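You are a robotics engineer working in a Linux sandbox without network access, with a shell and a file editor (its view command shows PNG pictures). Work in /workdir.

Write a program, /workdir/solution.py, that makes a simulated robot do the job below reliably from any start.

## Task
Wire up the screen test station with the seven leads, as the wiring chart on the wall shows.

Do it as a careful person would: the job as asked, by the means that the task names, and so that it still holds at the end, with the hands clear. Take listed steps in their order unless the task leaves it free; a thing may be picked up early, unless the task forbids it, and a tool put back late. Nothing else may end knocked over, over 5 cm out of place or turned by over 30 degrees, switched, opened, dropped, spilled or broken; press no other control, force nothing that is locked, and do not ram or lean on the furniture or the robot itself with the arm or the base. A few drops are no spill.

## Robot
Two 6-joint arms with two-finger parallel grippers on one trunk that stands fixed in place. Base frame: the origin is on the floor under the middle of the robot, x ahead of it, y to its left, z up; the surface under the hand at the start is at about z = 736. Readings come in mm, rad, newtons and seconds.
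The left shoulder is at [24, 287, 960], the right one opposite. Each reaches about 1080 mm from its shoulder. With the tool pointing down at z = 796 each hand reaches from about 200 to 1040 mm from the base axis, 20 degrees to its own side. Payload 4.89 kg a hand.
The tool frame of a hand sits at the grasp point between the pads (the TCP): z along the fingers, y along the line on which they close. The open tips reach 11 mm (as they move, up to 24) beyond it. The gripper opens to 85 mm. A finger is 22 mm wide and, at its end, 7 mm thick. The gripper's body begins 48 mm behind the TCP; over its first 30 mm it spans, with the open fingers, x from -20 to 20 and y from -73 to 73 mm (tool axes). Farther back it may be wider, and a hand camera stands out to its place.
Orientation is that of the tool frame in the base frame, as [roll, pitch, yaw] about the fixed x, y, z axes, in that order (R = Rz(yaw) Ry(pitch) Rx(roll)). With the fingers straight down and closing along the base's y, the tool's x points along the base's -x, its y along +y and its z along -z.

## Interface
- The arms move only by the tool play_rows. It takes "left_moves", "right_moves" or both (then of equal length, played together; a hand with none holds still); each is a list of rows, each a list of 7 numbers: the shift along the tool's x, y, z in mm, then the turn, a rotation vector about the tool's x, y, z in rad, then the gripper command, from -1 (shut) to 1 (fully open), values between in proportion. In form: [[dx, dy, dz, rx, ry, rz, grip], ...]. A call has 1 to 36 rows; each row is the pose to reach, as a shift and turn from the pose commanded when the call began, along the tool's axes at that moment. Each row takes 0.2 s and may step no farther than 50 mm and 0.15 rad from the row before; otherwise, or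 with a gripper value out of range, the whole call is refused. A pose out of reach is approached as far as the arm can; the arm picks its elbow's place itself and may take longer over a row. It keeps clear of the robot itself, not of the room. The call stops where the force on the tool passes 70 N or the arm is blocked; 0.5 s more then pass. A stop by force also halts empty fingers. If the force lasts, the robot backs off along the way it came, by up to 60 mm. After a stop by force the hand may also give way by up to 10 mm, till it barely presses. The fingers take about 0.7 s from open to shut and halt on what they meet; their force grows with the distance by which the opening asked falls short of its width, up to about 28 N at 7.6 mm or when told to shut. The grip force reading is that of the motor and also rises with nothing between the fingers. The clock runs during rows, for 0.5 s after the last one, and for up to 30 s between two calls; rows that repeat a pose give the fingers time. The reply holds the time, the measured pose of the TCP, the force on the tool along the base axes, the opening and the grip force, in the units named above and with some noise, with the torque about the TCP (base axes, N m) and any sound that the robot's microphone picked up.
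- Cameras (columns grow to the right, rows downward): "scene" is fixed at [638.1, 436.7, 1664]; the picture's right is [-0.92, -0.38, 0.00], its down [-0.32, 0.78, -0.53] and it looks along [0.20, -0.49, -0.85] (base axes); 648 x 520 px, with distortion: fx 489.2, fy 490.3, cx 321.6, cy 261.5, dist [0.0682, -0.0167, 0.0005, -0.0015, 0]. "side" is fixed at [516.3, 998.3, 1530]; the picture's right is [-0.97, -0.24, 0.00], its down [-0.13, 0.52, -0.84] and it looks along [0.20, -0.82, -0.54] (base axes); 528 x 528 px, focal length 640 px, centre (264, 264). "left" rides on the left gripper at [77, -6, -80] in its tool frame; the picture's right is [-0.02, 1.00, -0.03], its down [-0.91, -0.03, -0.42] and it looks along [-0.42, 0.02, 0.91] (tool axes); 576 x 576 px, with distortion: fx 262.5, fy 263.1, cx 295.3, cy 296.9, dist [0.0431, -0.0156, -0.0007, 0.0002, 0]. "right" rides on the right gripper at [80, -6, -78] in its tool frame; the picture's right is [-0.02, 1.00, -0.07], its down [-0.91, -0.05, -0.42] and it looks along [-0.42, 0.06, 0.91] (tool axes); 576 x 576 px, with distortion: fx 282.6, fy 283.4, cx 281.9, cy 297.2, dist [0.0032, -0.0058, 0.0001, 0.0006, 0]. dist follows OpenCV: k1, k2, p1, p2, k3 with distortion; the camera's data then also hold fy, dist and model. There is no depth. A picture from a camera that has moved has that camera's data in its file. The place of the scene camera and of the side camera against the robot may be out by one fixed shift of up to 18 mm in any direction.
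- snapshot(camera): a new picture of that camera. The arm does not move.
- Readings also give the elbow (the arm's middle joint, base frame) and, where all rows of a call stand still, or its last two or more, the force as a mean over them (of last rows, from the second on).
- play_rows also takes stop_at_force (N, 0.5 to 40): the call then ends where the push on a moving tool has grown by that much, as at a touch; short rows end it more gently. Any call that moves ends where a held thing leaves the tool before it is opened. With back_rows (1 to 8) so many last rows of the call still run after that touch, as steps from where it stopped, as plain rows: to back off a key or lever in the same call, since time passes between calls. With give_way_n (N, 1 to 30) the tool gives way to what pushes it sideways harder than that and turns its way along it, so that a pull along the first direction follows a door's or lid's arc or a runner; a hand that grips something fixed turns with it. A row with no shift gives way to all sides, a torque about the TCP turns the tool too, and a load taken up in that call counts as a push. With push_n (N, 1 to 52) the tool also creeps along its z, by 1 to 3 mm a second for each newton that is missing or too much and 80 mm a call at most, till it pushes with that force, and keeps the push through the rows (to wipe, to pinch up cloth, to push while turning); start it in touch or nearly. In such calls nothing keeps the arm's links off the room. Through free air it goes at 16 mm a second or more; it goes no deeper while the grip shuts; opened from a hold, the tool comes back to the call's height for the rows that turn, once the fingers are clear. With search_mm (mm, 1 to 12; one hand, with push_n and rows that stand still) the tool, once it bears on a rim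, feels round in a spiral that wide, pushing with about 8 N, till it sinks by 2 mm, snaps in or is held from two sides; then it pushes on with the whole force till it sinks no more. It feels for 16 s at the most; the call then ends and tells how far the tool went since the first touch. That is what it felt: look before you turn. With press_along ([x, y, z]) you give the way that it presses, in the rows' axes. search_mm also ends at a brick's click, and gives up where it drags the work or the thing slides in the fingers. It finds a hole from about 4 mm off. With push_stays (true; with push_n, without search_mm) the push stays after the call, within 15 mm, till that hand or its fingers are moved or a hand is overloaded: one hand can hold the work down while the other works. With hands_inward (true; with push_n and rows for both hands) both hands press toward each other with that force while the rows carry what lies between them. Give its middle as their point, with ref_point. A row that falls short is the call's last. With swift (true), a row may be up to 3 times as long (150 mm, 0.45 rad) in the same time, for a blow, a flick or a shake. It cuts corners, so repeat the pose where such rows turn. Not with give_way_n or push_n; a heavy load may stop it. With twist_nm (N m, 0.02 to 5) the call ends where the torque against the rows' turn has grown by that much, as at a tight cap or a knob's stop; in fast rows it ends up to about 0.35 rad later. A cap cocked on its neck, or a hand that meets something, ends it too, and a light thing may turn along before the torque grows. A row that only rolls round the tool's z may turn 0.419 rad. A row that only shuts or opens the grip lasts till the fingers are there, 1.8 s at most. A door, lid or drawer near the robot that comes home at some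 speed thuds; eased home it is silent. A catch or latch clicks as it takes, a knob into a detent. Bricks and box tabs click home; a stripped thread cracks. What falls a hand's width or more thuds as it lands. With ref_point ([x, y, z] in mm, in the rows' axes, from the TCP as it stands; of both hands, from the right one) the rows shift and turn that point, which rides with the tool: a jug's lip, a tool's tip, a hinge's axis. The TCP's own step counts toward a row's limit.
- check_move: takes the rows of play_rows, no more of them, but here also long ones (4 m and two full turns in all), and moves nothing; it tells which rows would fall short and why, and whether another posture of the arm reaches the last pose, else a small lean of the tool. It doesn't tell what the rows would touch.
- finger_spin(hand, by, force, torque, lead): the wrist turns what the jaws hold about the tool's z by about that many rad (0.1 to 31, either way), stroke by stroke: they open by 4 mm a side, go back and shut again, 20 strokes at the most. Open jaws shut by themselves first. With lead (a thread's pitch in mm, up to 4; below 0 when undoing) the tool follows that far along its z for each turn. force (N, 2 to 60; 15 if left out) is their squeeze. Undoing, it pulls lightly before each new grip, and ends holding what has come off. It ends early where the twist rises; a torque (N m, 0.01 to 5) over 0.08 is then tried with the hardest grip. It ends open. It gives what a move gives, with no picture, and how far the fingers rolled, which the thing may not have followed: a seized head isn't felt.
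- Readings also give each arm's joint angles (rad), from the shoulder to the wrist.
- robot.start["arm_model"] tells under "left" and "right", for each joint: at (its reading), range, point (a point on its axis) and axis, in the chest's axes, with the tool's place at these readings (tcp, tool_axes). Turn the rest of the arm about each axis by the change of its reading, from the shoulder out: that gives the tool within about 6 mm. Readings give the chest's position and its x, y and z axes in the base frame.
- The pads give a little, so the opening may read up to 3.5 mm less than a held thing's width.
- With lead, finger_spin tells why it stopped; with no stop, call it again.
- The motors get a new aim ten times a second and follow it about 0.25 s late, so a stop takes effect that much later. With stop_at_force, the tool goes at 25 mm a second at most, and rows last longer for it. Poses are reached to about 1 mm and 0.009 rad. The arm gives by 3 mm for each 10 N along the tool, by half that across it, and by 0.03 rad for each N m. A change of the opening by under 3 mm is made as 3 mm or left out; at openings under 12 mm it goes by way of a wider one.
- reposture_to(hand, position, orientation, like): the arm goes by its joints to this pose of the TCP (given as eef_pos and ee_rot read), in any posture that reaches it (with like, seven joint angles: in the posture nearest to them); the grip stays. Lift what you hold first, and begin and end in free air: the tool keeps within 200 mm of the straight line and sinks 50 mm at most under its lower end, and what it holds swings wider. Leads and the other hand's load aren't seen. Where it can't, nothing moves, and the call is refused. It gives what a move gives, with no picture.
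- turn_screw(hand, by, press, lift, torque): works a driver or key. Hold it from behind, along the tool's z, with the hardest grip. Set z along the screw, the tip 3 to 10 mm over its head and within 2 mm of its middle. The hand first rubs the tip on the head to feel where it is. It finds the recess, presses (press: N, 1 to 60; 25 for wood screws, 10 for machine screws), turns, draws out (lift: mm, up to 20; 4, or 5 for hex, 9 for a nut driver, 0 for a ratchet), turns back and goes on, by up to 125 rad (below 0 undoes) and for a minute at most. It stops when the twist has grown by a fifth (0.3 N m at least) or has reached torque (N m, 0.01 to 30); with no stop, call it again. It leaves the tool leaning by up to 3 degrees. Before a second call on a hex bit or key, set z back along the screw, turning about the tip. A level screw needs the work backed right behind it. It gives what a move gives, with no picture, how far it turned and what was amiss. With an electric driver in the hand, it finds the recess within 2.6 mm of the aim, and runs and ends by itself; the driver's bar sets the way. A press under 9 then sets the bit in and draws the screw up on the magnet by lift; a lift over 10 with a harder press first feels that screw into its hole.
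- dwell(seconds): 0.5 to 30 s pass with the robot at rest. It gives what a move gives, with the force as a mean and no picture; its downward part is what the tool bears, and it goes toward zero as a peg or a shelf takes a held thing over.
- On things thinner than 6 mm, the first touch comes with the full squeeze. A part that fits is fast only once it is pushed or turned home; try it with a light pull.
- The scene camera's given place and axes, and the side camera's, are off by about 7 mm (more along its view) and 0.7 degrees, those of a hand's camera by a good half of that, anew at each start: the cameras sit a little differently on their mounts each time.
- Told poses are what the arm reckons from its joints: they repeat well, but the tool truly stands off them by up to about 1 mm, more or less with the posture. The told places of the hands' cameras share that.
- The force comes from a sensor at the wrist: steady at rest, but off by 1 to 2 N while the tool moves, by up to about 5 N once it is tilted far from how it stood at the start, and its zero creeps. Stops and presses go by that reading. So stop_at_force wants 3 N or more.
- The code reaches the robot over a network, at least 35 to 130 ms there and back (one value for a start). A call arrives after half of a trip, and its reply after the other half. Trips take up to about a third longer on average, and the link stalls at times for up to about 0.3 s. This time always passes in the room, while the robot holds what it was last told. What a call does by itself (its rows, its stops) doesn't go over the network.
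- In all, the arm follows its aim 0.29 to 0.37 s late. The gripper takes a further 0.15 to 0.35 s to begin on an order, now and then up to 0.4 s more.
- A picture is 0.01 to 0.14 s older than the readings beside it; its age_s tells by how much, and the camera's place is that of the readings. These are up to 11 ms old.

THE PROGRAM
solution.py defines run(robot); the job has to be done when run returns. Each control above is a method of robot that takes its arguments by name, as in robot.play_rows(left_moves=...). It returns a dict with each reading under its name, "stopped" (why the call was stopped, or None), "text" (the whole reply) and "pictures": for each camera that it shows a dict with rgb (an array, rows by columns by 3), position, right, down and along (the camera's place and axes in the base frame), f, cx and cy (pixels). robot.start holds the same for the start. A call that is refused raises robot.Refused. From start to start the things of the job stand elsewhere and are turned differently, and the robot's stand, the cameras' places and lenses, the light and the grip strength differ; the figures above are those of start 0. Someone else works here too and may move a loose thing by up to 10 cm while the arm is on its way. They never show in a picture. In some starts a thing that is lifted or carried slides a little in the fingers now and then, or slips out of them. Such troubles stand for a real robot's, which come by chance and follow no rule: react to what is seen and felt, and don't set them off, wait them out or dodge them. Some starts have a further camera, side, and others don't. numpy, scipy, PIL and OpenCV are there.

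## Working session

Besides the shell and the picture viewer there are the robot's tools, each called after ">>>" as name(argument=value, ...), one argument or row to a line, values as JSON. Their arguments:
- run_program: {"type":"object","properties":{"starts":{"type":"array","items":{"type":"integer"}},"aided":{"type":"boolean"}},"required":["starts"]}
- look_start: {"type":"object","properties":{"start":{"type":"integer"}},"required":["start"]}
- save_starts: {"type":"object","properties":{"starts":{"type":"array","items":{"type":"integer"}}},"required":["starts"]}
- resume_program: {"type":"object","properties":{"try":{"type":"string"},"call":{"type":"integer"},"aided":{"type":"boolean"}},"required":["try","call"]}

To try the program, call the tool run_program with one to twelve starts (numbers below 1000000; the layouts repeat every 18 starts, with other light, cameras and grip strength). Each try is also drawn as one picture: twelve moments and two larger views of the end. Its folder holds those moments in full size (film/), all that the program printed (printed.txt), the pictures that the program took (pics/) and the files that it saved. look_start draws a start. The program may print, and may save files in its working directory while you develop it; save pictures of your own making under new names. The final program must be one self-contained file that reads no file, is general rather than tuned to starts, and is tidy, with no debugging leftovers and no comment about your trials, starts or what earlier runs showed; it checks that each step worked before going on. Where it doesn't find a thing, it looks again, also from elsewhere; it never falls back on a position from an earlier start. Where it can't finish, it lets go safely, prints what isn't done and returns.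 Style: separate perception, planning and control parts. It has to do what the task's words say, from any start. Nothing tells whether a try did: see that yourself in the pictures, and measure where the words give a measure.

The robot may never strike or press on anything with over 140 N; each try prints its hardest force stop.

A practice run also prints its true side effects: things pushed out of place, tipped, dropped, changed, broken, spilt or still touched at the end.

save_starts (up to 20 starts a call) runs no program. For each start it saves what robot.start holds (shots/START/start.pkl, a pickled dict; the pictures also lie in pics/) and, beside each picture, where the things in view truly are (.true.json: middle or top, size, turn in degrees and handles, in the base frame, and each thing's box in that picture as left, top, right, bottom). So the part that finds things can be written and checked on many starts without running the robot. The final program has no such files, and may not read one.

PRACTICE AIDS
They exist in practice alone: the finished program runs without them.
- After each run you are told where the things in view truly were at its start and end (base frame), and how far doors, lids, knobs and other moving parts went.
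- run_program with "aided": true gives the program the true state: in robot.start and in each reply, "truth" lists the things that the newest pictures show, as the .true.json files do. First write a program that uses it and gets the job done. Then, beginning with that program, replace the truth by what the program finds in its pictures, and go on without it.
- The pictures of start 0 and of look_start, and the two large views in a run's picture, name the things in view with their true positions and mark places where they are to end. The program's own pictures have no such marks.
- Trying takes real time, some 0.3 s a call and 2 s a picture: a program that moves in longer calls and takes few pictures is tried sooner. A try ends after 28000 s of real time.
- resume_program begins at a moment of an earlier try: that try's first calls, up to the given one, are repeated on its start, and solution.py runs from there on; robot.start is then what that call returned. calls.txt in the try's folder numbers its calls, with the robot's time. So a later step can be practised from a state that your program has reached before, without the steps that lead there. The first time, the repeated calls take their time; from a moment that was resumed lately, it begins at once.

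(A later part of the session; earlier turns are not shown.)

```bash
cd /workdir && wc -l src/*.py && cat src/00_head.py src/10_geometry.py src/20_panels.py
```

```text
   28 src/00_head.py
  138 src/10_geometry.py
  161 src/20_panels.py
  194 src/30_leads.py
  192 src/35_station.py
  210 src/40_planning.py
  173 src/50_control.py
  231 src/60_job.py
 1327 total
"""Wire up the screen test station: seven leads, fourteen plugs, each pushed in till it clicks.

Parts: geometry, perception (panels, leads), planning, control, and the job itself.
Lengths are in mm, angles in degrees unless named otherwise, points in the base frame.
"""
import functools
import itertools
from dataclasses import dataclass, field, replace

import cv2
import numpy as np
from scipy import ndimage, optimize
from scipy.spatial.transform import Rotation

HANDS = ("left", "right")
UP = np.array([0.0, 0.0, 1.0])

# Hue and saturation of each lead colour once the table is balanced to white.
COLOURS = {"red": (2, 0.68), "yellow": (46, 0.76), "green": (134, 0.56), "blue": (222, 0.67)}

# The wiring chart: each device's sockets from left to right. Equal entries share a lead.
CHART = {
    "driver A": (("red", "A"), ("blue", "A"), ("yellow", "A")),
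    "pattern generator": (("yellow", "A"), ("blue", "A"), ("red", "A"), ("red", "B"),
                          ("blue", "B"), ("yellow", "B"), ("green", "meter")),
    "driver B": (("yellow", "B"), ("blue", "B"), ("red", "B")),
    "light meter": (("green", "meter"),),
}


# --------------------------------------------------------------------------------------
# Geometry
# --------------------------------------------------------------------------------------

def frame(yaw=0.0, pitch=0.0, roll=0.0):
    """Axes whose x heads along yaw and rises by pitch, rolled about that x."""
    return Rotation.from_euler("ZYX", [yaw, -pitch, roll], degrees=True).as_matrix()


def tool_frame(yaw=0.0, pitch=0.0, roll=0.0):
    """Tool axes with the fingers down, leaning forward by pitch, and the camera behind."""
    return frame(yaw, pitch, roll) @ np.diag([-1.0, 1.0, -1.0])


def wrap(angle):
    return (angle + 180.0) % 360.0 - 180.0


def ramp(value, low, high):
    return np.clip((value - low) / (high - low), 0.0, 1.0)


def lattice(origin, row_axis, rows, column_axis, columns):
    """A plane of points, rows by columns."""
    return (np.asarray(origin, float) + np.multiply.outer(rows, row_axis)[:, None]
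            + np.multiply.outer(columns, column_axis)[None])


def span(half, cell=1.0):
    """Evenly spaced offsets from -half to half."""
    return np.arange(-round(half / cell), round(half / cell) + 1) * cell


def hull_distance(corners, points):
    """How far 2D points lie outside the convex hull of the corners; negative inside."""
    hull = corners[cv2.convexHull(corners.astype(np.float32), returnPoints=False).ravel()]
    edges = np.roll(hull, -1, axis=0) - hull
    normals = edges[:, ::-1] * [1, -1] / np.maximum(np.linalg.norm(edges, axis=1, keepdims=True), 1e-9)
    return (points @ normals.T - np.sum(normals * hull, axis=1)).max(axis=-1)


def fingertip_reach(opening):
    """How far the fingertips stand beyond the TCP."""
    return 24.3 - 13.3 * (opening / 85.0) ** 2.6


def side_of(hand):
    return 1.0 if hand == "left" else -1.0


def from_shoulder(hand, position, axes):
    """Where the wrist stands from the arm's first axis, for a pose of the tool."""
    return position - 242.0 * axes[:, 2] - [60.0, 420.0 * side_of(hand), 960.0]


def overreach(hand, position, axes):
    """How far poses of the tool lie beyond the arm's easy reach; negative within it."""
    x, y, z = np.moveaxis(from_shoulder(hand, position, axes), -1, 0)
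    out = np.sqrt(np.maximum(x * x + y * y - 134.0 ** 2, 0.0))
    return np.hypot(out + 100.0 * axes[2, 2], z - 100.0 * axes[0, 2]) - 790.0


def gripper_parts(position, axes, opening):
    """Corner points of convex shapes that cover the pads, the fingers' links and the body."""
    end, gap = fingertip_reach(opening), opening / 2
    pad = [(11.3, gap, end), (11.3, gap + 8, end), (11.3, gap, end - 38), (14, gap + 22, end - 38)]
    links = [(14, gap + 3, end - 34), (16, gap + 45, end - 34), (20, gap + 1, end - 45),
             (20, 5, -75), (20, 80, -75), (20, 80, -45)]
    body = [(20, -1, -52), (20, 40, -52), (38, -1, -100), (38, 40, -100)]
    return [position + np.array([(edge * x, side * y, z) for x, y, z in part for edge in (-1, 1)]) @ axes.T
            for part in (pad, links, body) for side in (-1, 1)]


class View:
    """A hand camera's picture, balanced to a white table, with its lens and pose.

    mount is the camera's correction (shift, then rotation vector, in its own axes). All
    views of one camera share that array, so calibrating it corrects them all. gripper lists
    the corner points of the convex parts that hide some of the picture.
    """

    def __init__(self, picture, mount, gripper=()):
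        self.mount = mount
        self.told_position = np.array(picture["position"], float)
        self.told_axes = np.column_stack([picture[key] for key in ("right", "down", "along")])
        self.focal = np.array([picture["f"], picture.get("fy", picture["f"])], float)
        self.centre = np.array([picture["cx"], picture["cy"]], float) - 0.5
        self.distortion = np.array(picture.get("dist", np.zeros(5)), float)
        rgb = np.asarray(picture["rgb"], np.float32)
        some = rgb[::4, ::4].reshape(-1, 3)
        high, low = some.max(axis=1), some.min(axis=1)
        grey = (high >= np.percentile(high, 55)) & (high - low < 0.3 * high)
        self.rgb = rgb / np.maximum(np.median(some[grey] if grey.any() else some, axis=0), 1.0)
        self.hue, saturation, self.value = cv2.split(cv2.cvtColor(self.rgb, cv2.COLOR_RGB2HSV))
        self.chroma = saturation * self.value
        purity = self.chroma / (self.value + 0.02)
        self.masks = {colour: self.has_hue(colour) * ramp(purity / pure, 0.25, 0.8)
                      for colour, (_, pure) in COLOURS.items()}
        self.coloured = np.minimum(sum(self.masks.values()), 1.0)
        self.clear = np.ones_like(self.value)
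        for corners in gripper:
            self.blank(self.clear, corners)
        self.busy = np.maximum(self.coloured, ramp(self.value, 0.55, 0.4))

    @property
    def position(self):
        return self.told_position + self.told_axes @ self.mount[:3]

    @property
    def axes(self):
        return self.told_axes @ cv2.Rodrigues(np.radians(self.mount[3:]))[0]

    def has_hue(self, colour):
        width = 22.0 if colour in ("red", "yellow") else 38.0
        return ramp(np.abs(wrap(self.hue - COLOURS[colour][0])), width + 4, width - 4)

    def project(self, points):
        """Pixels (column, row) of points; far outside the picture for those not in front."""
        local = (np.asarray(points, float) - self.position) @ self.axes
        depth = np.maximum(local[..., 2], 1e-3)
        x, y = np.clip(local[..., 0] / depth, -3, 3), np.clip(local[..., 1] / depth, -3, 3)
        k1, k2, p1, p2, k3 = self.distortion
        r = np.minimum(x * x + y * y, 2.6)
        scale = 1 + r * (k1 + r * (k2 + r * k3))
        bent = np.stack([x * scale + 2 * p1 * x * y + p2 * (r + 2 * x * x),
                         y * scale + 2 * p2 * x * y + p1 * (r + 2 * y * y)], axis=-1)
        return bent * self.focal + self.centre

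    def blank(self, image, corners):
        """Zero the image where the convex solid with these corners appears."""
        cv2.fillConvexPoly(image, cv2.convexHull(np.rint(self.project(corners)).astype(np.int32)), 0.0)

    def sample(self, image, points):
        """The image's values at a plane of points; zero outside the picture."""
        pixels = self.project(points).astype(np.float32)
        return cv2.remap(np.asarray(image, np.float32), pixels, None, cv2.INTER_LINEAR)


# --------------------------------------------------------------------------------------
# Perception: the devices' front panels
# --------------------------------------------------------------------------------------

SOCKET_PITCH = 40.0
LABEL_SIZE = (35.2, 11.0)
LABEL_RISE = 18.0


@dataclass(eq=False)
class Panel:
    """A device's front: the middle of its row of sockets, the heading into it, its scale."""
    name: str
    middle: np.ndarray
    yaw: float
    scale: float = 1.0

    def point(self, index, left=0.0, up=0.0):
        """A place on the panel, given from a socket."""
        across = ((len(CHART[self.name]) - 1) / 2 - index) * SOCKET_PITCH + left
        return self.middle + self.scale * (across * frame(self.yaw)[:, 1] + up * UP)


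def label_volume(views, xs, ys, zs):
    """For each colour, the log of how much each place looks like a label on a dark panel."""
    total = np.zeros((len(zs), len(xs), len(ys), len(COLOURS) + 1), np.float32)
    below = int(round(LABEL_SIZE[1] / (zs[1] - zs[0])))
    for view in views:
        tinted = ramp(view.chroma, 0.09, 0.2)
        layers = [view.has_hue(colour) * tinted for colour in COLOURS]
        image = np.dstack(layers + [np.ones_like(tinted), ramp(view.value, 0.7, 0.5) * (1 - tinted)])
        seen = np.array([view.sample(image, lattice(z * UP, [1, 0, 0], xs, [0, 1, 0], ys)) for z in zs])
        seen[below:, ..., :-2] *= seen[:-below, ..., -1:]
        total[below:] += seen[below:, ..., :-1]
    mean = total[..., :-1] / np.maximum(total[..., -1:], 2.0)
    mean = ndimage.uniform_filter(mean ** 2, (3, 1, int(LABEL_SIZE[0] / (ys[1] - ys[0])) | 1, 1))
    return dict(zip(COLOURS, np.moveaxis(np.log(mean + 0.01), -1, 0)))


def find_panels(views, names):
    """Rough panels by name, from the chart's label colours; None if one is not seen."""
    step = 4.0
    xs, ys, zs = np.arange(660, 1040, step), np.arange(-620, 560, step), np.arange(745, 860, 3.0)
    volume = label_volume(views, xs, ys, zs)

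    def best(name, yaws, allowed):
        found = (0.0, None)
        for yaw in yaws:
            blank = Panel(name, np.zeros(3), yaw)
            score = allowed * np.exp(np.mean([
                np.roll(volume[colour], -np.rint(blank.point(index)[:2] / step).astype(int), (1, 2))
                for index, (colour, _) in enumerate(CHART[name])], axis=0))
            k, i, j = np.unravel_index(score.argmax(), score.shape)
            if score.max() > max(found[0], 0.08):
                found = (score.max(), Panel(name, np.array([xs[i], ys[j], zs[k] - LABEL_RISE]), yaw))
        print(name, round(float(found[0]), 2), found[1])  #D
        return found[1]

    def beside(panel, index, side):
        offset = (lattice(np.zeros(3), [1, 0, 0], xs, [0, 1, 0], ys) - panel.point(index)) @ frame(panel.yaw)
        return (np.abs(offset[..., 0]) < 60) & (np.abs(side * offset[..., 1] - 150) < 100)

    panels = {"pattern generator": best("pattern generator", np.arange(-16, 17, 2.0), True)}
    for name, neighbour, side in (("driver A", "pattern generator", 1),
                                  ("driver B", "pattern generator", -1), ("light meter", "driver B", -1)):
        known = panels.get(neighbour)
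        if name in names and known is not None:
            end = 0 if side > 0 else len(CHART[neighbour]) - 1
            panels[name] = best(name, [known.yaw], beside(known, end, side))
    return {name: panels[name] for name in names} if all(panels.get(name) for name in names) else None


SOCKET_RIMS = {"red": (7.0, 7.0), "yellow": (13.6, 6.2), "green": (5.0, 5.0), "blue": (15.6, 6.2)}


def panel_patch(view, image, panel, index, up, half_size, cell):
    """The image as seen squarely on a panel, around a place above a socket."""
    lefts, ups = (span(half, cell) for half in half_size)
    return view.sample(image, lattice(panel.point(index, 0, up), UP * panel.scale, ups,
                                      frame(panel.yaw)[:, 1] * panel.scale, lefts))


def mark_template(colour, mark, cell):
    """What a socket's label or its bright rim looks like."""
    width, height = LABEL_SIZE if mark == "label" else SOCKET_RIMS[colour]
    left, up = np.meshgrid(span(width / 2 + 2.6, cell), span(height / 2 + 2.6, cell))
    if width == height:
        outside = np.hypot(left, up) - width / 2
    else:
        outside = np.maximum(np.abs(left) - width / 2, np.abs(up) - height / 2)
    shape = ramp(outside, 0.8, -0.8) if mark == "label" else np.exp(-0.5 * (outside / 0.6) ** 2)
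    return shape.astype(np.float32)


def locate_mark(view, panel, index, mark, reach):
    """The pixel of a label's or socket's middle, sought within reach of its place, or None."""
    colour = CHART[panel.name][index][0]
    cell, up, least = (0.5, LABEL_RISE, 0.6) if mark == "label" else (0.2, 0.0, 0.45)
    template = mark_template(colour, mark, cell)
    half_size = np.array(template.shape[::-1]) // 2 * cell + reach
    image = view.value
    if mark == "label":
        image = view.has_hue(colour) * ramp(view.chroma, 0.06, 0.2)
    scores = cv2.matchTemplate(panel_patch(view, image, panel, index, up, half_size, cell),
                               template, cv2.TM_CCOEFF_NORMED)
    row, column = np.unravel_index(scores.argmax(), scores.shape)
    if scores.max() < least or not (0 < row < len(scores) - 1 and 0 < column < scores.shape[1] - 1):
        return None

    def peak(line, at):
        before, top, after = line[at - 1:at + 2]
        return (at - (len(line) - 1) / 2 + (before - after) / min(2 * (before - 2 * top + after), -1e-9)) * cell

    left, up = peak(scores[row], column), up + peak(scores[:, column], row)
    ends = view.project([panel.point(index, left + side * (half_size[0] - reach), up) for side in (-1, 1)])
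    if ends.min() < 0 or ends.max() > len(view.value) - 1:
        return None
    return view.project(panel.point(index, left, up))


def calibrate(views, panels):
    """Refine the panels and the camera's mount together; returns each socket's sightings."""
    panels = list(panels.values())
    mount = views[0].mount

    def adopt(values):
        mount[:] = values[:6]
        for panel, own in zip(panels, values[7:].reshape(-1, 4)):
            panel.middle, panel.yaw, panel.scale = own[:3].copy(), own[3], values[6]

    def errors(values, sightings):
        adopt(values)
        yaws = values[10::4]
        parts = [0.3 * mount / [4, 4, 6, 0.5, 0.5, 0.5], 0.3 * np.diff(yaws)]
        for view, marks in sightings:
            points = [panel.point(index, 0, up) for panel, index, up, _ in marks]
            parts.append((view.project(points) - [pixel for *_, pixel in marks]).ravel())
        return np.concatenate(parts)

    for mark, reach in (("label", 20.0), ("label", 8.0), ("socket", 3.0), ("socket", 1.6)):
        sightings = []
        for view in views:
            marks = []
            for panel in panels:
                for index in range(len(CHART[panel.name])):
                    sight = panel.point(index) - view.position
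                    squareness = sight @ frame(panel.yaw)[:, 0] / (sight @ sight)
                    if squareness * view.focal[0] > (0.35 if mark == "label" else 0.5):
                        pixel = locate_mark(view, panel, index, mark, reach)
                        if pixel is not None:
                            marks.append((panel, index, LABEL_RISE * (mark == "label"), pixel))
            sightings += [(view, marks)] if marks else []
        values = np.concatenate([mount, [panels[0].scale], *([*panel.middle, panel.yaw] for panel in panels)])
        fit = optimize.least_squares(errors, values, args=(sightings,), loss="soft_l1", x_scale="jac",
                                     f_scale=1.0 if mark == "label" else 0.3, max_nfev=40)
        adopt(fit.x)
    print("calib", len(fit.fun) // 2, "rms", np.sqrt(np.mean(fit.fun ** 2)).round(2), np.median(np.abs(fit.fun)).round(2), mount, round(panels[0].scale, 3), [(p.middle, round(p.yaw, 2)) for p in panels])  #D
    return [sum((seen, place) == (panel, index) for _, marks in sightings for seen, place, *_ in marks)
            for panel in panels for index in range(len(CHART[panel.name]))]
```

```bash
cd /workdir && cat src/30_leads.py
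```

```text
# --------------------------------------------------------------------------------------
# Perception: plugs and cords
# --------------------------------------------------------------------------------------

BODY_LENGTH = 27.0
RELIEF_LENGTH = 10.0
CORD_RADIUS = 2.1
# Width and height of each plug's body, and the length of its metal tip.
PLUG_SIZES = {"red": (11.6, 11.6, 9.0), "yellow": (15.6, 9.6, 8.5),
              "green": (11.6, 11.6, 13.0), "blue": (19.3, 10.6, 8.5)}


@dataclass(eq=False)
class Plug:
    """A plug's pose: the middle of its body, and axes whose x points to its tip."""
    colour: str
    centre: np.ndarray
    axes: np.ndarray
    scale: float = 1.0
    quality: float = 0.0

    @property
    def size(self):
        return self.scale * np.array(PLUG_SIZES[self.colour])

    @property
    def is_round(self):
        return self.size[0] == self.size[1]

    @property
    def angles(self):
        """Yaw, pitch and roll, as frame() takes them."""
        return Rotation.from_matrix(self.axes).as_euler("ZYX", degrees=True) * [1, -1, 1]

    def along(self, distance):
        return self.centre + self.scale * distance * self.axes[:, 0]

    @property
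    def tip(self):
        return self.along(BODY_LENGTH / 2 + PLUG_SIZES[self.colour][2])

    @property
    def tail(self):
        return self.along(-BODY_LENGTH / 2 - RELIEF_LENGTH)

    def solids(self):
        """The corner points of the body and of the strain relief, both convex."""
        turns = np.radians(np.arange(11.25, 360, 22.5))
        circle = np.column_stack([np.zeros_like(turns), np.cos(turns), np.sin(turns)])
        width, height, _ = PLUG_SIZES[self.colour]
        radius, end = (width / 2 if self.is_round else 1.5), BODY_LENGTH / 2
        flats = np.sign(circle) * [0, width / 2 - radius, height / 2 - radius]
        bevel = 0.4 if self.is_round else 0.9
        body = [flats + circle * (radius - inset) + [side * (end - bevel + inset), 0, 0]
                for side in (-1, 1) for inset in (0, bevel)]
        relief = [circle * 3.8 - [end - 1, 0, 0], circle * 2.5 - [end + RELIEF_LENGTH, 0, 0]]
        return [self.centre + self.scale * np.vstack(rings) @ self.axes.T for rings in (body, relief)]

    def outline_distance(self, view, pixels):
        return np.minimum(*(hull_distance(view.project(solid), pixels) for solid in self.solids()))

    def carried(self, origin, axes):
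        """This plug, given in the frame (origin, axes), as seen from outside that frame."""
        return replace(self, centre=origin + axes @ self.centre, axes=axes @ self.axes)


def fit_plug(guess, views, slack, blurs=(4.0, 2.0, 0.0)):
    """Match a plug's outline to its colour in the views.

    slack tells how far the guess may be out: along and about its own axes, and in scale.
    """
    slack = np.array(slack, float)

    def moved(change):
        change = change * slack
        turn = Rotation.from_rotvec(change[3:6] * [not guess.is_round, 1, 1], degrees=True).as_matrix()
        return replace(guess, centre=guess.centre + guess.axes @ change[:3], axes=guess.axes @ turn,
                       scale=guess.scale + change[6])

    def rim_pixels(plug, view, blur):
        corners = view.project(np.vstack(plug.solids()))
        low = np.clip(corners.min(axis=0) - 12, 0, view.value.shape[::-1]).astype(int)
        high = np.clip(corners.max(axis=0) + 12, 0, view.value.shape[::-1]).astype(int)
        pixels = np.mgrid[low[0]:high[0], low[1]:high[1]].reshape(2, -1).T
        pixels = pixels[np.abs(plug.outline_distance(view, pixels)) < 2.5 + 2 * blur][::1 + int(blur)]
        at = pixels[:, 1], pixels[:, 0]
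        own = view.masks[plug.colour]
        hidden = cv2.dilate(view.coloured - own, np.ones((3, 3)))[at]
        seen = cv2.GaussianBlur(own, (0, 0), blur / 2) if blur else own
        return view, pixels, seen[at], ramp(hidden, 0.6, 0.2) * ramp(view.value[at], 0.03, 0.15) * view.clear[at]

    def mismatch(plug, rims, blur):
        return np.concatenate([
            weight * (ramp(plug.outline_distance(view, pixels), 1.1 + blur, -1.1 - blur) - seen)
            for view, pixels, seen, weight in rims])

    change = np.zeros(7)
    for blur in blurs:
        rims = [rim_pixels(moved(change), view, blur) for view in views]
        change = optimize.least_squares(lambda trial: np.append(mismatch(moved(trial), rims, blur), trial),
                                        change, method="lm", ftol=1e-4, x_scale=1.0, max_nfev=120).x
    plug = moved(change)
    rims = [rim_pixels(plug, view, 0.0) for view in views]
    wrong = np.sum(np.abs(mismatch(plug, rims, 0.0)) > 0.5)
    return replace(plug, quality=1.0 - 2.0 * (wrong + 1) / (sum(rim[3].sum() for rim in rims) + 2))


def coverage(plug, views):
    """The share of a plug's body that shows its colour; what hides it counts in part."""
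    points = plug.centre + 0.75 * (plug.solids()[0][None] - plug.centre)
    own, coloured, clear = np.hstack([[view.sample(image, points)[0] for image in
                                       (view.masks[plug.colour], view.coloured, view.clear)] for view in views])
    return np.mean(np.maximum((own + coloured) / 2, 0.75 * (1 - clear)))


@functools.cache
def plug_templates(colour, yaw):
    """Where, seen from above, a plug's colour must be and where it must not be; 1 mm cells."""
    cells = lattice(np.zeros(3), [1, 0, 0], span(32), [0, 1, 0], span(32)) @ frame(yaw)
    along, across, half, end = cells[..., 0], np.abs(cells[..., 1]), PLUG_SIZES[colour][0] / 2, BODY_LENGTH / 2
    regions = ((np.abs(along) < end - 0.5) & (across < half - 0.3),
               (np.abs(along + end + 8) < 7) & (across < 2.2),
               (np.abs(along - end - 6) < 3.5) & (across < half),
               (np.abs(along + end + 7) < 4) & (across > 4.8) & (across < max(half, 7.5)),
               (np.abs(along) < end) & (np.abs(across - half - 3) < 1.5))
    body, tail, front, shoulders, sides = (region / np.float32(region.sum()) for region in regions)
    return 0.8 * body + 0.2 * tail, 0.5 * front + 0.2 * shoulders + 0.3 * sides


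def spot_plugs(view, points, colours, seated):
    """Loose plugs that a view shows on a level plane of points, 1 mm apart along base x and y."""
    free = np.ones_like(view.value)
    for solid in (solid for plug in seated for solid in replace(plug, scale=1.15).solids()):
        view.blank(free, solid)
    coloured, *layers = cv2.split(view.sample(
        np.dstack([view.coloured] + [view.masks[colour] * free for colour in colours]), points))
    yaws, found = np.arange(-180, 180, 7.5), []
    for colour, own in zip(colours, layers):
        thick = cv2.distanceTransform((own > 0.5).astype(np.uint8), cv2.DIST_L2, 5) > 3.7
        patches, _ = ndimage.label(cv2.dilate(thick.astype(np.uint8), np.ones((15, 15))))
        maybe, own = np.pad(0.4 * own + 0.6 * coloured, 32), np.pad(own, 32)
        for rows, columns in ndimage.find_objects(patches):
            window = np.s_[rows.start:rows.stop + 64, columns.start:columns.stop + 64]
            scores = []
            for inside, outside in (plug_templates(colour, yaw) for yaw in yaws):
                covered, shown, spilt = (cv2.matchTemplate(image[window], template, cv2.TM_CCORR)
                                         for image, template in ((maybe, inside), (own, inside), (own, outside)))
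                scores.append(np.minimum(covered, 1.6 * shown) - spilt)
            best, turn = np.max(scores, axis=0), np.argmax(scores, axis=0)
            for at in map(tuple, np.argwhere((best > 0.5) & (best == ndimage.maximum_filter(best, 9)))):
                found.append(Plug(colour, points[rows, columns][at].copy(), frame(yaws[turn[at]]),
                                  quality=float(best[at])))
    return found


def distinct(plugs):
    """The plugs, best first, without those that repeat a better one."""
    kept = []
    for plug in sorted(plugs, key=lambda plug: -plug.quality):
        if not any(other.colour == plug.colour
                   and np.all(np.abs((plug.centre - other.centre) @ other.axes) < [22, 0.75 * other.size[0], 9])
                   for other in kept):
            kept.append(plug)
    return kept


def cord_courses(plug, views):
    """Yields the likeliest courses of a plug's cord and their costs, 4 mm longer each time."""
    images = [0.3 * view.masks[plug.colour] + 0.7 * view.coloured for view in views]
    turns = np.arange(-24, 25, 8.0)
    courses, headings, costs = plug.tail[None, None], plug.angles[:1] + 180, np.zeros(1)
    while True:
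        headings = headings[:, None] + turns
        ways = np.exp(1j * np.radians(headings))
        ends = courses[:, -1:] + 4.0 * np.dstack([ways.real, ways.imag, 0 * headings])
        shown = np.max([view.sample(image, ends) for view, image in zip(views, images)], axis=0)
        costs = (costs[:, None] + (turns / 40) ** 2 + 3 * (1 - shown)).ravel()
        headings, ends, order = headings.ravel(), ends.reshape(-1, 3), np.argsort(costs)
        states = np.rint(np.column_stack([ends[:, :2] / 2, headings / 16])) @ [1e6, 1e3, 1]
        keep = order[np.sort(np.unique(states[order], return_index=True)[1])[:250]]
        courses = np.concatenate([courses[keep // len(turns)], ends[keep, None]], axis=1)
        headings, costs = headings[keep], costs[keep]
        yield courses, costs


def cord_links(plug, plugs, views):
    """For each of the plugs, how badly a cord from this one leads to it; 0 to 1."""
    tails, least = np.array([other.tail for other in plugs]), np.ones(len(plugs))
    for courses, costs in itertools.islice(cord_courses(plug, views), 50, 130):
        misses = np.linalg.norm(courses[:, -1:] - tails, axis=-1)
        least = np.minimum(least, (costs[:, None] + 3 * misses).min(axis=0) / 150)
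    return least
```

```bash
cd /workdir && cat src/35_station.py src/40_planning.py
```

```text
# --------------------------------------------------------------------------------------
# Perception: the station and what lies before it
# --------------------------------------------------------------------------------------

SOCKET_HEIGHT = 38.8
DEVICE_HEIGHT = 82.0


@dataclass(eq=False)
class Socket:
    device: str
    index: int
    lead: tuple
    filled: bool = False
    home_gap: float = None
    presses: int = 0

    def __str__(self):
        return f"{self.lead[0]} lead {self.lead[1]} in the {self.device}"


@dataclass(eq=False)
class End:
    """A loose end of a lead: where its plug was last known to be, and how it has fared."""
    lead: tuple
    plug: Plug
    seen: bool = False
    tries: int = 0
    clearings: int = 0
    failed_holds: list = field(default_factory=list)


class Station:
    """The row of devices. panels and table hold what each hand has measured for itself.

    Its own frame lies on the table under the generator's middle socket, x into the devices.
    """

    def __init__(self, panels):
        generator = panels["left"]["pattern generator"]
        self.panels, self.scale = panels, generator.scale
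        self.yaw, self.axes = generator.yaw, frame(generator.yaw)
        self.origin = generator.middle - SOCKET_HEIGHT * UP
        self.table = dict.fromkeys(HANDS, self.origin[2])
        self.sockets = [Socket(device, *entry) for device, row in CHART.items() for entry in enumerate(row)]
        self.left_end, self.right_end = self.lane(self.sockets[0]), self.lane(self.sockets[-1])

    def point(self, ahead, left, up=0.0):
        return self.origin + self.axes @ [ahead, left, up]

    def local(self, points):
        return (points - self.origin) @ self.axes

    def hands(self, socket):
        return [hand for hand in HANDS if socket.device in self.panels[hand]]

    def seat(self, socket, hand=None):
        """The pose of a plug that is home in the socket."""
        panel = self.panels[hand or self.hands(socket)[0]][socket.device]
        axes = frame(panel.yaw)
        return Plug(socket.lead[0], panel.point(socket.index) - self.scale * BODY_LENGTH / 2 * axes[:, 0],
                    axes, self.scale)

    def lane(self, socket):
        """How far to the left a socket lies."""
        return self.local(self.seat(socket).centre)[1]

    def sockets_of(self, lead):
        return [socket for socket in self.sockets if socket.lead == lead]

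    def seated(self):
        return [self.seat(socket) for socket in self.sockets if socket.filled]

    def obstacles(self):
        """Points on the devices' fronts and tops, and on the plugs that stand out from them."""
        row = self.axes[:, 1], np.arange(self.right_end - 45, self.left_end + 50, 6.0)
        front = lattice(self.origin, *row, UP, np.arange(DEVICE_HEIGHT, 0, -8.0))
        top = lattice(self.point(0, 0, DEVICE_HEIGHT + 10), *row, self.axes[:, 0], np.arange(20, 140, 15.0))
        plugs = [lattice(plug.centre, plug.axes[:, 0], np.arange(-13.5, 14, 5), plug.axes[:, 1],
                         plug.size[0] * span(0.5, 0.5)) for plug in self.seated()]
        tails = [plug.along(-distance) for plug in self.seated() for distance in (18, 23)]
        return np.vstack([part.reshape(-1, 3) for part in (front, top, *plugs, *tails)])


def seat_gap(views, seat):
    """How far a plug stands out from its seat; infinite if it is not there."""
    views = sorted(views, key=lambda view: np.linalg.norm(view.position - seat.centre))[:2]
    plug = fit_plug(seat, views, [6, 1.5, 0.3, 1, 3, 10, 1e-3], (2.0, 0.0))
    gap = (seat.along(BODY_LENGTH / 2) - plug.along(BODY_LENGTH / 2)) @ seat.axes[:, 0]
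    return gap if gap > -5 and coverage(plug, views) > 0.6 else np.inf


def find_loose_plugs(views, station, colours):
    """The plugs that lie before the station, as if they lay flat on the table; best first."""
    found = []
    for view in views:
        points = lattice([*view.position[:2], station.origin[2] + 7], [1, 0, 0], np.arange(-70, 290.0),
                         [0, 1, 0], span(290))
        for plug in spot_plugs(view, points, colours, station.seated()):
            ahead, left, _ = station.local(plug.centre)
            if ahead < 25 and station.right_end - 260 < left < station.left_end + 230:
                slant = np.linalg.norm((plug.centre - view.position)[:2])
                found.append(replace(plug, quality=plug.quality - slant / 5000))
    return distinct(found)


def name_ends(plugs, views, station):
    """Pair the plugs by their cords, and give each lead to the nearest sockets of its colour."""
    ends = [End(socket.lead, station.seat(socket)) for socket in station.sockets]
    for colour in COLOURS:
        own = [end for end in ends if end.lead[0] == colour]
        found = [plug for plug in plugs if plug.colour == colour][:len(own)]
        links = np.array([cord_links(plug, found, views) for plug in found])
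        print(colour, [(station.local(p.centre)[:2], round(p.quality, 2)) for p in found], (100 * links).astype(int).tolist())  #D

        def cost(choice):
            way = sum(np.linalg.norm(end.plug.centre - plug.centre) for end, plug in zip(choice, found))
            return way / 1000 + sum(min(links[i, j], links[j, i]) - 0.7
                                    for i, j in itertools.combinations(range(len(found)), 2)
                                    if choice[i].lead == choice[j].lead)

        for end, plug in zip(min(itertools.permutations(own, len(found)), key=cost), found):
            for other in own:
                if other.lead == end.lead and not other.seen:
                    other.plug = plug
            end.seen = True
    return ends


def track_ends(ends, plugs):
    """Match newly found plugs to the ends, so that as few as possible have moved."""
    for colour in COLOURS:
        own = [end for end in ends if end.lead[0] == colour]
        found = [plug for plug in plugs if plug.colour == colour]
        costs = [[np.log1p(np.linalg.norm((plug.centre - end.plug.centre)[:2]) / 15) - 10 * plug.quality
                  - 0.1 * end.seen for plug in found] for end in own]
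        pairs = dict(zip(*optimize.linear_sum_assignment(np.reshape(costs, (len(own), len(found))))))
        for at, end in enumerate(own):
            end.seen = at in pairs
            if end.seen:
                end.plug = found[pairs[at]]


def measure_plug(rough, views, station):
    """A plug's full pose from close views, the last from above; None if it is not there."""
    points = lattice(rough.centre, [1, 0, 0], span(70), [0, 1, 0], span(70))
    near = [plug for plug in distinct(spot_plugs(views[-1], points, [rough.colour], station.seated()))
            if np.linalg.norm(plug.centre - rough.centre) < 45]
    if not near:
        return None
    plug = max(near, key=lambda plug: plug.quality - np.linalg.norm(plug.centre - rough.centre) / 60)
    sight = views[-1].position - plug.centre
    guesses = [replace(plug, centre=plug.centre + sight * rise / sight[2], axes=plug.axes @ frame(0, pitch, roll),
                       scale=station.scale, quality=-(rise + abs(pitch) + abs(roll)) / 2000)
               for rise in np.arange(-1.5, 48, 3) for pitch in (0, -20, 20, -40, 40)
               for roll in ((0,) if plug.is_round else (0, -45, 45, 90))]
    guess = max(guesses, key=lambda guess: coverage(guess, views) + guess.quality)
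    print("guess", station.local(guess.centre), guess.angles, round(plug.quality, 2), round(coverage(guess, views), 2))  #D
    return fit_plug(guess, views, [3, 3, 3, 15, 10, 10, 0.002], (2.0, 0.0))


def settle_plug(plug, views, table):
    """Refine a plug's pose, and lay it on the table if it lies flat as far as the views tell."""
    plug = fit_plug(plug, views, [3, 3, 3, 15, 10, 10, 0.002], (0.0,))
    yaw, pitch, roll = plug.angles
    lying = table + plug.size[1] / 2
    print("settle", plug.colour, "dz %.2f" % (plug.centre[2] - lying), plug.angles, round(plug.scale, 3), round(plug.quality, 2))  #D
    if abs(pitch) > 3.5 or abs(roll) > 15 or plug.centre[2] > lying + 1.2:
        return plug
    flat = replace(plug, centre=np.append(plug.centre[:2], lying), axes=frame(yaw))
    return fit_plug(flat, views, [3, 3, 1e-3, 1e-3, 1e-3, 10, 1e-3], (0.0,))


def table_map(views, station, colour=None):
    """Places on the table before the sockets, how far each lies from anything on it, and
    whether a lead of another colour lies between it and the robot."""
    cell = 2.0
    points = lattice(station.origin, station.axes[:, 0], np.arange(-460, -20, cell),
                     station.axes[:, 1], np.arange(station.right_end - 100, station.left_end + 60, cell))
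    busy = np.max([view.sample(view.busy * view.clear, points) for view in views], axis=0)
    foreign = np.max([view.sample(view.coloured - view.masks.get(colour, 0), points) for view in views], axis=0)
    free = np.pad(busy[1:-1, 1:-1] < 0.5, 1).astype(np.uint8)
    return (points, cell * cv2.distanceTransform(free, cv2.DIST_L2, 5),
            ndimage.maximum_filter1d(np.cumsum(foreign > 0.5, axis=0) > 1, 15, axis=1))


def plug_in_hand(held, view, position, axes):
    """Where the hand's own camera sees a held plug, in the tool's frame."""
    seen = fit_plug(held.carried(position, axes), [view], [3, 1, 0.05, 0.05, 0.05, 2, 1e-3], (2.0, 0.0))
    return seen.carried(-axes.T @ position, axes.T)


# --------------------------------------------------------------------------------------
# Planning
# --------------------------------------------------------------------------------------

LEAN = 12.0             # forward lean of the fingers, which keeps the hand off the devices
TURN_LIMIT = 115.0      # how far the wrist turns the tool from straight ahead
TRAVEL_HEIGHT = 135.0   # of the TCP over the table, clear of the devices
CARRY_HEIGHT = 62.0     # of a held plug over the table, clear of the plugs that are in
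CORD_SLACK = 320.0      # how far a lead's ends may be apart without a pull
LOOP_DEPTH = 255.0      # how far from the devices a plugged lead may hang
WALL_ROOM = 70.0        # how far the wrist may pass the last socket toward the side wall


@dataclass
class Grasp:
    """A pose of the tool around a plug or its cord. Only a firm one serves to plug in."""
    hold: int
    position: np.ndarray
    axes: np.ndarray
    opening: float
    firm: bool
    cost: float


def panel_poses(hand, outer, inner):
    """Camera places and tool axes that show the sockets between two points from all sides."""
    side = side_of(hand)
    for share, yaw, pitch, roll in ((0.85, 0, 35, 0), (0.7, -40, 35, 0), (0.6, -30, 20, 30), (0.5, 0, 10, 0),
                                    (0.5, 0, 42, 0), (0.4, 30, 20, -30), (0.4, 45, 35, 0), (0.3, 15, 30, 25),
                                    (0.3, -15, 30, -25), (0.1, 0, 35, 0)):
        axes = tool_frame(side * yaw, pitch, side * roll)
        yield outer + share * (inner - outer) + 10 * UP - axes @ [-86.0, 0.0, 175.0], axes


def survey_poses(station, hand, round_):
    """Poses that overlook a hand's half of the table, other ones in each round; the last is its rest."""
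    back, shift, height, lean = ((200, 0, 290, 5), (150, 60, 260, 0), (260, -50, 220, 20))[round_ % 3]
    places = [(back, 110 + shift, height, lean), (back, 330 + shift, height, lean), (480, 260, 380, 5)]
    return [(station.point(-back, side_of(hand) * left, height), tool_frame(station.yaw, lean))
            for back, left, height, lean in places]


def close_poses(station, hand, plug):
    """Poses that show a plug from both sides and then from above."""
    ahead, left, _ = station.local(plug.centre)
    return [(station.point(ahead - back, max(left + side_of(hand) * aside, station.right_end - WALL_ROOM), 205),
             tool_frame(station.yaw, 5)) for back, aside in ((115, -120), (115, 120), (35, 0))]


def tool_pose(held, plug):
    """The tool's pose that brings a held plug to where plug is."""
    axes = plug.axes @ held.axes.T
    return plug.centre - axes @ held.centre, axes


def stretch(hand, plug):
    """The arm's overreach when it holds a plug there."""
    return overreach(hand, plug.centre + 20 * UP, tool_frame(plug.angles[0], LEAN))


def under_loop(station, lead, point):
    """Whether a point lies on the patch of table that a lead hangs over once it is plugged in."""
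    lanes = [station.lane(socket) for socket in station.sockets_of(lead)]
    ahead, left, _ = station.local(point)
    return np.hypot(ahead / LOOP_DEPTH, (left - np.mean(lanes)) / (np.ptp(lanes) / 2 + 35)) < 1


def next_step(station, ends):
    """The end to take next and its socket, or None for a socket if it is to be laid out of the way.

    Leads go in one by one, the narrowest loop first, so that each comes to lie on the earlier ones.
    Before that, the plugs that those would bury are moved.
    """
    seen = [end for end in ends if end.seen]

    def turn(lead):
        return (min(end.tries for end in seen if end.lead == lead) // 4, sum(end.lead == lead for end in ends),
                np.ptp([station.lane(socket) for socket in station.sockets_of(lead)]))

    leads = sorted({end.lead for end in seen}, key=turn)
    buried = [end for end in seen if end.clearings < 3
              and not any(socket.filled for socket in station.sockets_of(end.lead))
              and any(under_loop(station, lead, end.plug.centre) for lead in leads[:leads.index(end.lead)])]
    if buried:
        return min(buried, key=lambda end: (end.clearings, station.local(end.plug.centre)[0])), None

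    def cost(step):
        end, socket = step
        total = 70.0 * end.tries
        for mate in (mate for mate in seen if mate.lead == end.lead and mate is not end):
            across = end.plug.axes[:, 1] + mate.plug.axes[:, 1] + station.axes[:, 1]
            crossed = ((end.plug.centre - mate.plug.centre) @ across > 0) != (socket is station.sockets_of(end.lead)[0])
            ahead, left, _ = station.local(mate.plug.centre)
            total += 300 * crossed - min(abs(left - station.lane(socket)), 150) + 0.5 * ahead
        return total

    return min(((end, socket) for end in seen if end.lead == leads[0]
                for socket in station.sockets_of(end.lead) if not socket.filled), key=cost, default=None)


def best_hand(station, plug, socket=None):
    """The hand that best reaches a plug, and its socket too if it can."""
    def cost(hand):
        if socket is None or hand not in station.hands(socket):
            return 1000 * (stretch(hand, plug) > 0) + 500 + stretch(hand, plug)
        worst = max(stretch(hand, plug), stretch(hand, station.seat(socket, hand)))
        return 1000 * (stretch(hand, plug) > 0) + 500 * (worst > 0) + worst

    return min(HANDS, key=cost)


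def hand_hits(points, position, axes, opening):
    """Whether the hand or its camera meets any of the points on its way down to this pose."""
    x, y, z = ((points - position) @ axes).T
    rise = fingertip_reach(opening) - z
    depth = np.interp(rise, [36, 42, 88, 100], [12.5, 22, 22, 42])
    width = opening / 2 + np.interp(rise, [16, 22, 36, 42, 52, 92], [9, 15, 17, 26, 40, 66])
    camera = (x > 0) & (x < 118) & (np.abs(y) < 35) & (z < -55)
    return np.any(camera | (rise > -2) & (np.abs(x) < depth) & (np.abs(y) < width))


def lowest_fingertip(axes, opening):
    """How far the lowest corner of the fingers lies below the TCP."""
    return np.abs(axes[2]) @ [11.0, opening / 2 + 7.0, fingertip_reach(opening)]


def holds(plug, views):
    """Where a plug or its cord may be pinched: (point, heading, width, firm, cost)."""
    yaw, pitch, roll = plug.angles
    level = -25 < pitch < 15 and abs(roll) < 22 and abs(yaw) < TURN_LIMIT and plug.quality > 0.6
    width = np.ptp(plug.solids()[0] @ frame(yaw)[:, 1])
    for along in (-3, -6.5, -10, 5, 13):
        firm = level and along < 0
        yield plug.along(along), yaw, width, firm, abs(along + 3) / 8 + 3 * (not firm)
    course = next(itertools.islice(cord_courses(plug, views[-1:]), 22, None))[0][0]
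    for at in range(1, 21, 2):
        way = course[max(at - 2, 0)] - course[at + 2]
        yield course[at], np.degrees(np.arctan2(way[1], way[0])), 8.0, False, 3 + at / 10


def clutter(views, colour, fingertips, axes, width):
    """The area that other things take up between the fingers, and in each mm beyond a width."""
    xs, ys, rises = span(11, 2.2), span(26), np.arange(-2, 46, 2.0)
    points = np.vstack([lattice(fingertips - rise * axes[:, 2], axes[:, 0], xs, axes[:, 1], ys) for rise in rises])
    free = np.max([view.sample(np.dstack([view.busy, view.coloured - view.masks[colour]]) < 0.5 * view.clear[..., None],
                               points) for view in views], axis=0)
    anything, foreign = 2.2 * (free < 0.5).reshape(len(rises), len(xs), len(ys), 2).any(axis=0).sum(axis=0).T
    beyond = np.abs(ys) - width / 2
    return foreign[beyond < 2].sum(), beyond, anything


def plan_grasp(plug, views, station, hand, failed_holds, others):
    """The best grasp whose fingers come down beside the plug on nothing else, or None."""
    obstacles, grasps = station.obstacles(), []
    tips = np.reshape([other.along(along) + side * (other.size[0] / 2 - 3) * other.axes[:, 1]
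                       for other in others for along in (16, 21) for side in (-1, 1)], (-1, 3))
    for hold, (point, yaw, width, firm, cost) in enumerate(holds(plug, views)):
        yaw = yaw if abs(yaw) < TURN_LIMIT else wrap(yaw + 180)
        usual = max(LEAN + plug.angles[1], 0) if firm else 4.0
        for lean, roll in ((usual, 0), (24, 0), (LEAN, 22), (LEAN, -22)):
            axes = tool_frame(yaw, lean, roll)
            headroom = point[2] - station.table[hand] - 0.6 - lowest_fingertip(axes, width + 7)
            sink = min(headroom / -axes[2, 2], 7.0 - fingertip_reach(width) + 25 * (width < 9))
            position = point + sink * axes[:, 2]
            if (overreach(hand, position, axes) > 12 or hand_hits(obstacles, position, axes, width + 7)
                    or station.local(position - 242 * axes[:, 2])[1] < station.right_end - WALL_ROOM - 15):
                continue
            between, beyond, taken = clutter(views, plug.colour, position + fingertip_reach(width) * axes[:, 2],
                                             axes, width)
            for spare in (3.5, 2.2):
                under = taken[(beyond > spare - 0.3) & (beyond < spare + 8)].sum()
                total = (cost + (under + between / 3) / 3 + (3.5 - spare) / 2 + 4 * failed_holds.count(hold)
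                         + 3 * (lean != usual) + 20 * (roll != 0 and width < 9)
                         + 6 * hand_hits(tips, position, axes, width + 2 * spare))
                grasps.append(Grasp(hold, position, axes, width + 2 * spare, firm and lean == usual and not roll, total))
            break
    print("grasps", [(g.hold, round(float(g.cost), 1)) for g in grasps])  #D
    return min(grasps, key=lambda grasp: grasp.cost, default=None)


def plan_put_down(station, views, hand, held, start, anchor, socket):
    """The tool's pose that lays a held plug, now at start, on a clear spot, turned toward the devices:
    toward its socket, or out of all loops' way without one. anchor is the lead's other end."""
    points, room, hemmed = table_map(views, station, held.colour)
    axes = tool_pose(held, start)[1]
    yaw, _, roll = start.angles
    tool_yaw = np.degrees(np.arctan2(-axes[0, 1], axes[1, 1]))
    turn = np.clip(tool_yaw + station.yaw - yaw, -TURN_LIMIT, TURN_LIMIT) - tool_yaw
    tip_over = 0.0 if start.is_round or abs(roll) < 40 else -40.0 * np.sign(roll)
    axes = frame(yaw + turn, 0, tip_over) @ frame(-yaw) @ tool_frame(tool_yaw, 8.0)
    positions = points - axes @ held.centre
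    positions[..., 2] = station.table[hand] + lowest_fingertip(axes, held.size[0] + 7) + 1.5

    def distance(place):
        return np.linalg.norm((points - place)[..., :2], axis=-1)

    ahead, left, _ = np.moveaxis(station.local(points), -1, 0)
    cost = (8 * np.maximum(32 - room, 0) + 5 * np.maximum(distance(anchor) - CORD_SLACK, 0)
            + 50 * np.maximum(overreach(hand, positions, axes), 0))
    if socket:
        cost += (0.6 * distance(start.centre) + 3 * np.maximum(ahead + 100, 0)
                 + (0.3 if hand in station.hands(socket) else 1.0) * np.abs(left - station.lane(socket)))
    else:
        lane = station.local(start.centre)[1]
        lane += 20 * np.sign(lane - station.local(anchor)[1])
        cost += np.abs(left - lane) - 0.7 * ahead + 8 * np.maximum(ahead + LOOP_DEPTH + 40, 0) + 70 * hemmed
    print("park", station.local(points.reshape(-1, 3)[cost.argmin()]), room.ravel()[cost.argmin()], round(turn), tip_over)  #D
    return positions.reshape(-1, 3)[cost.argmin()], axes
```

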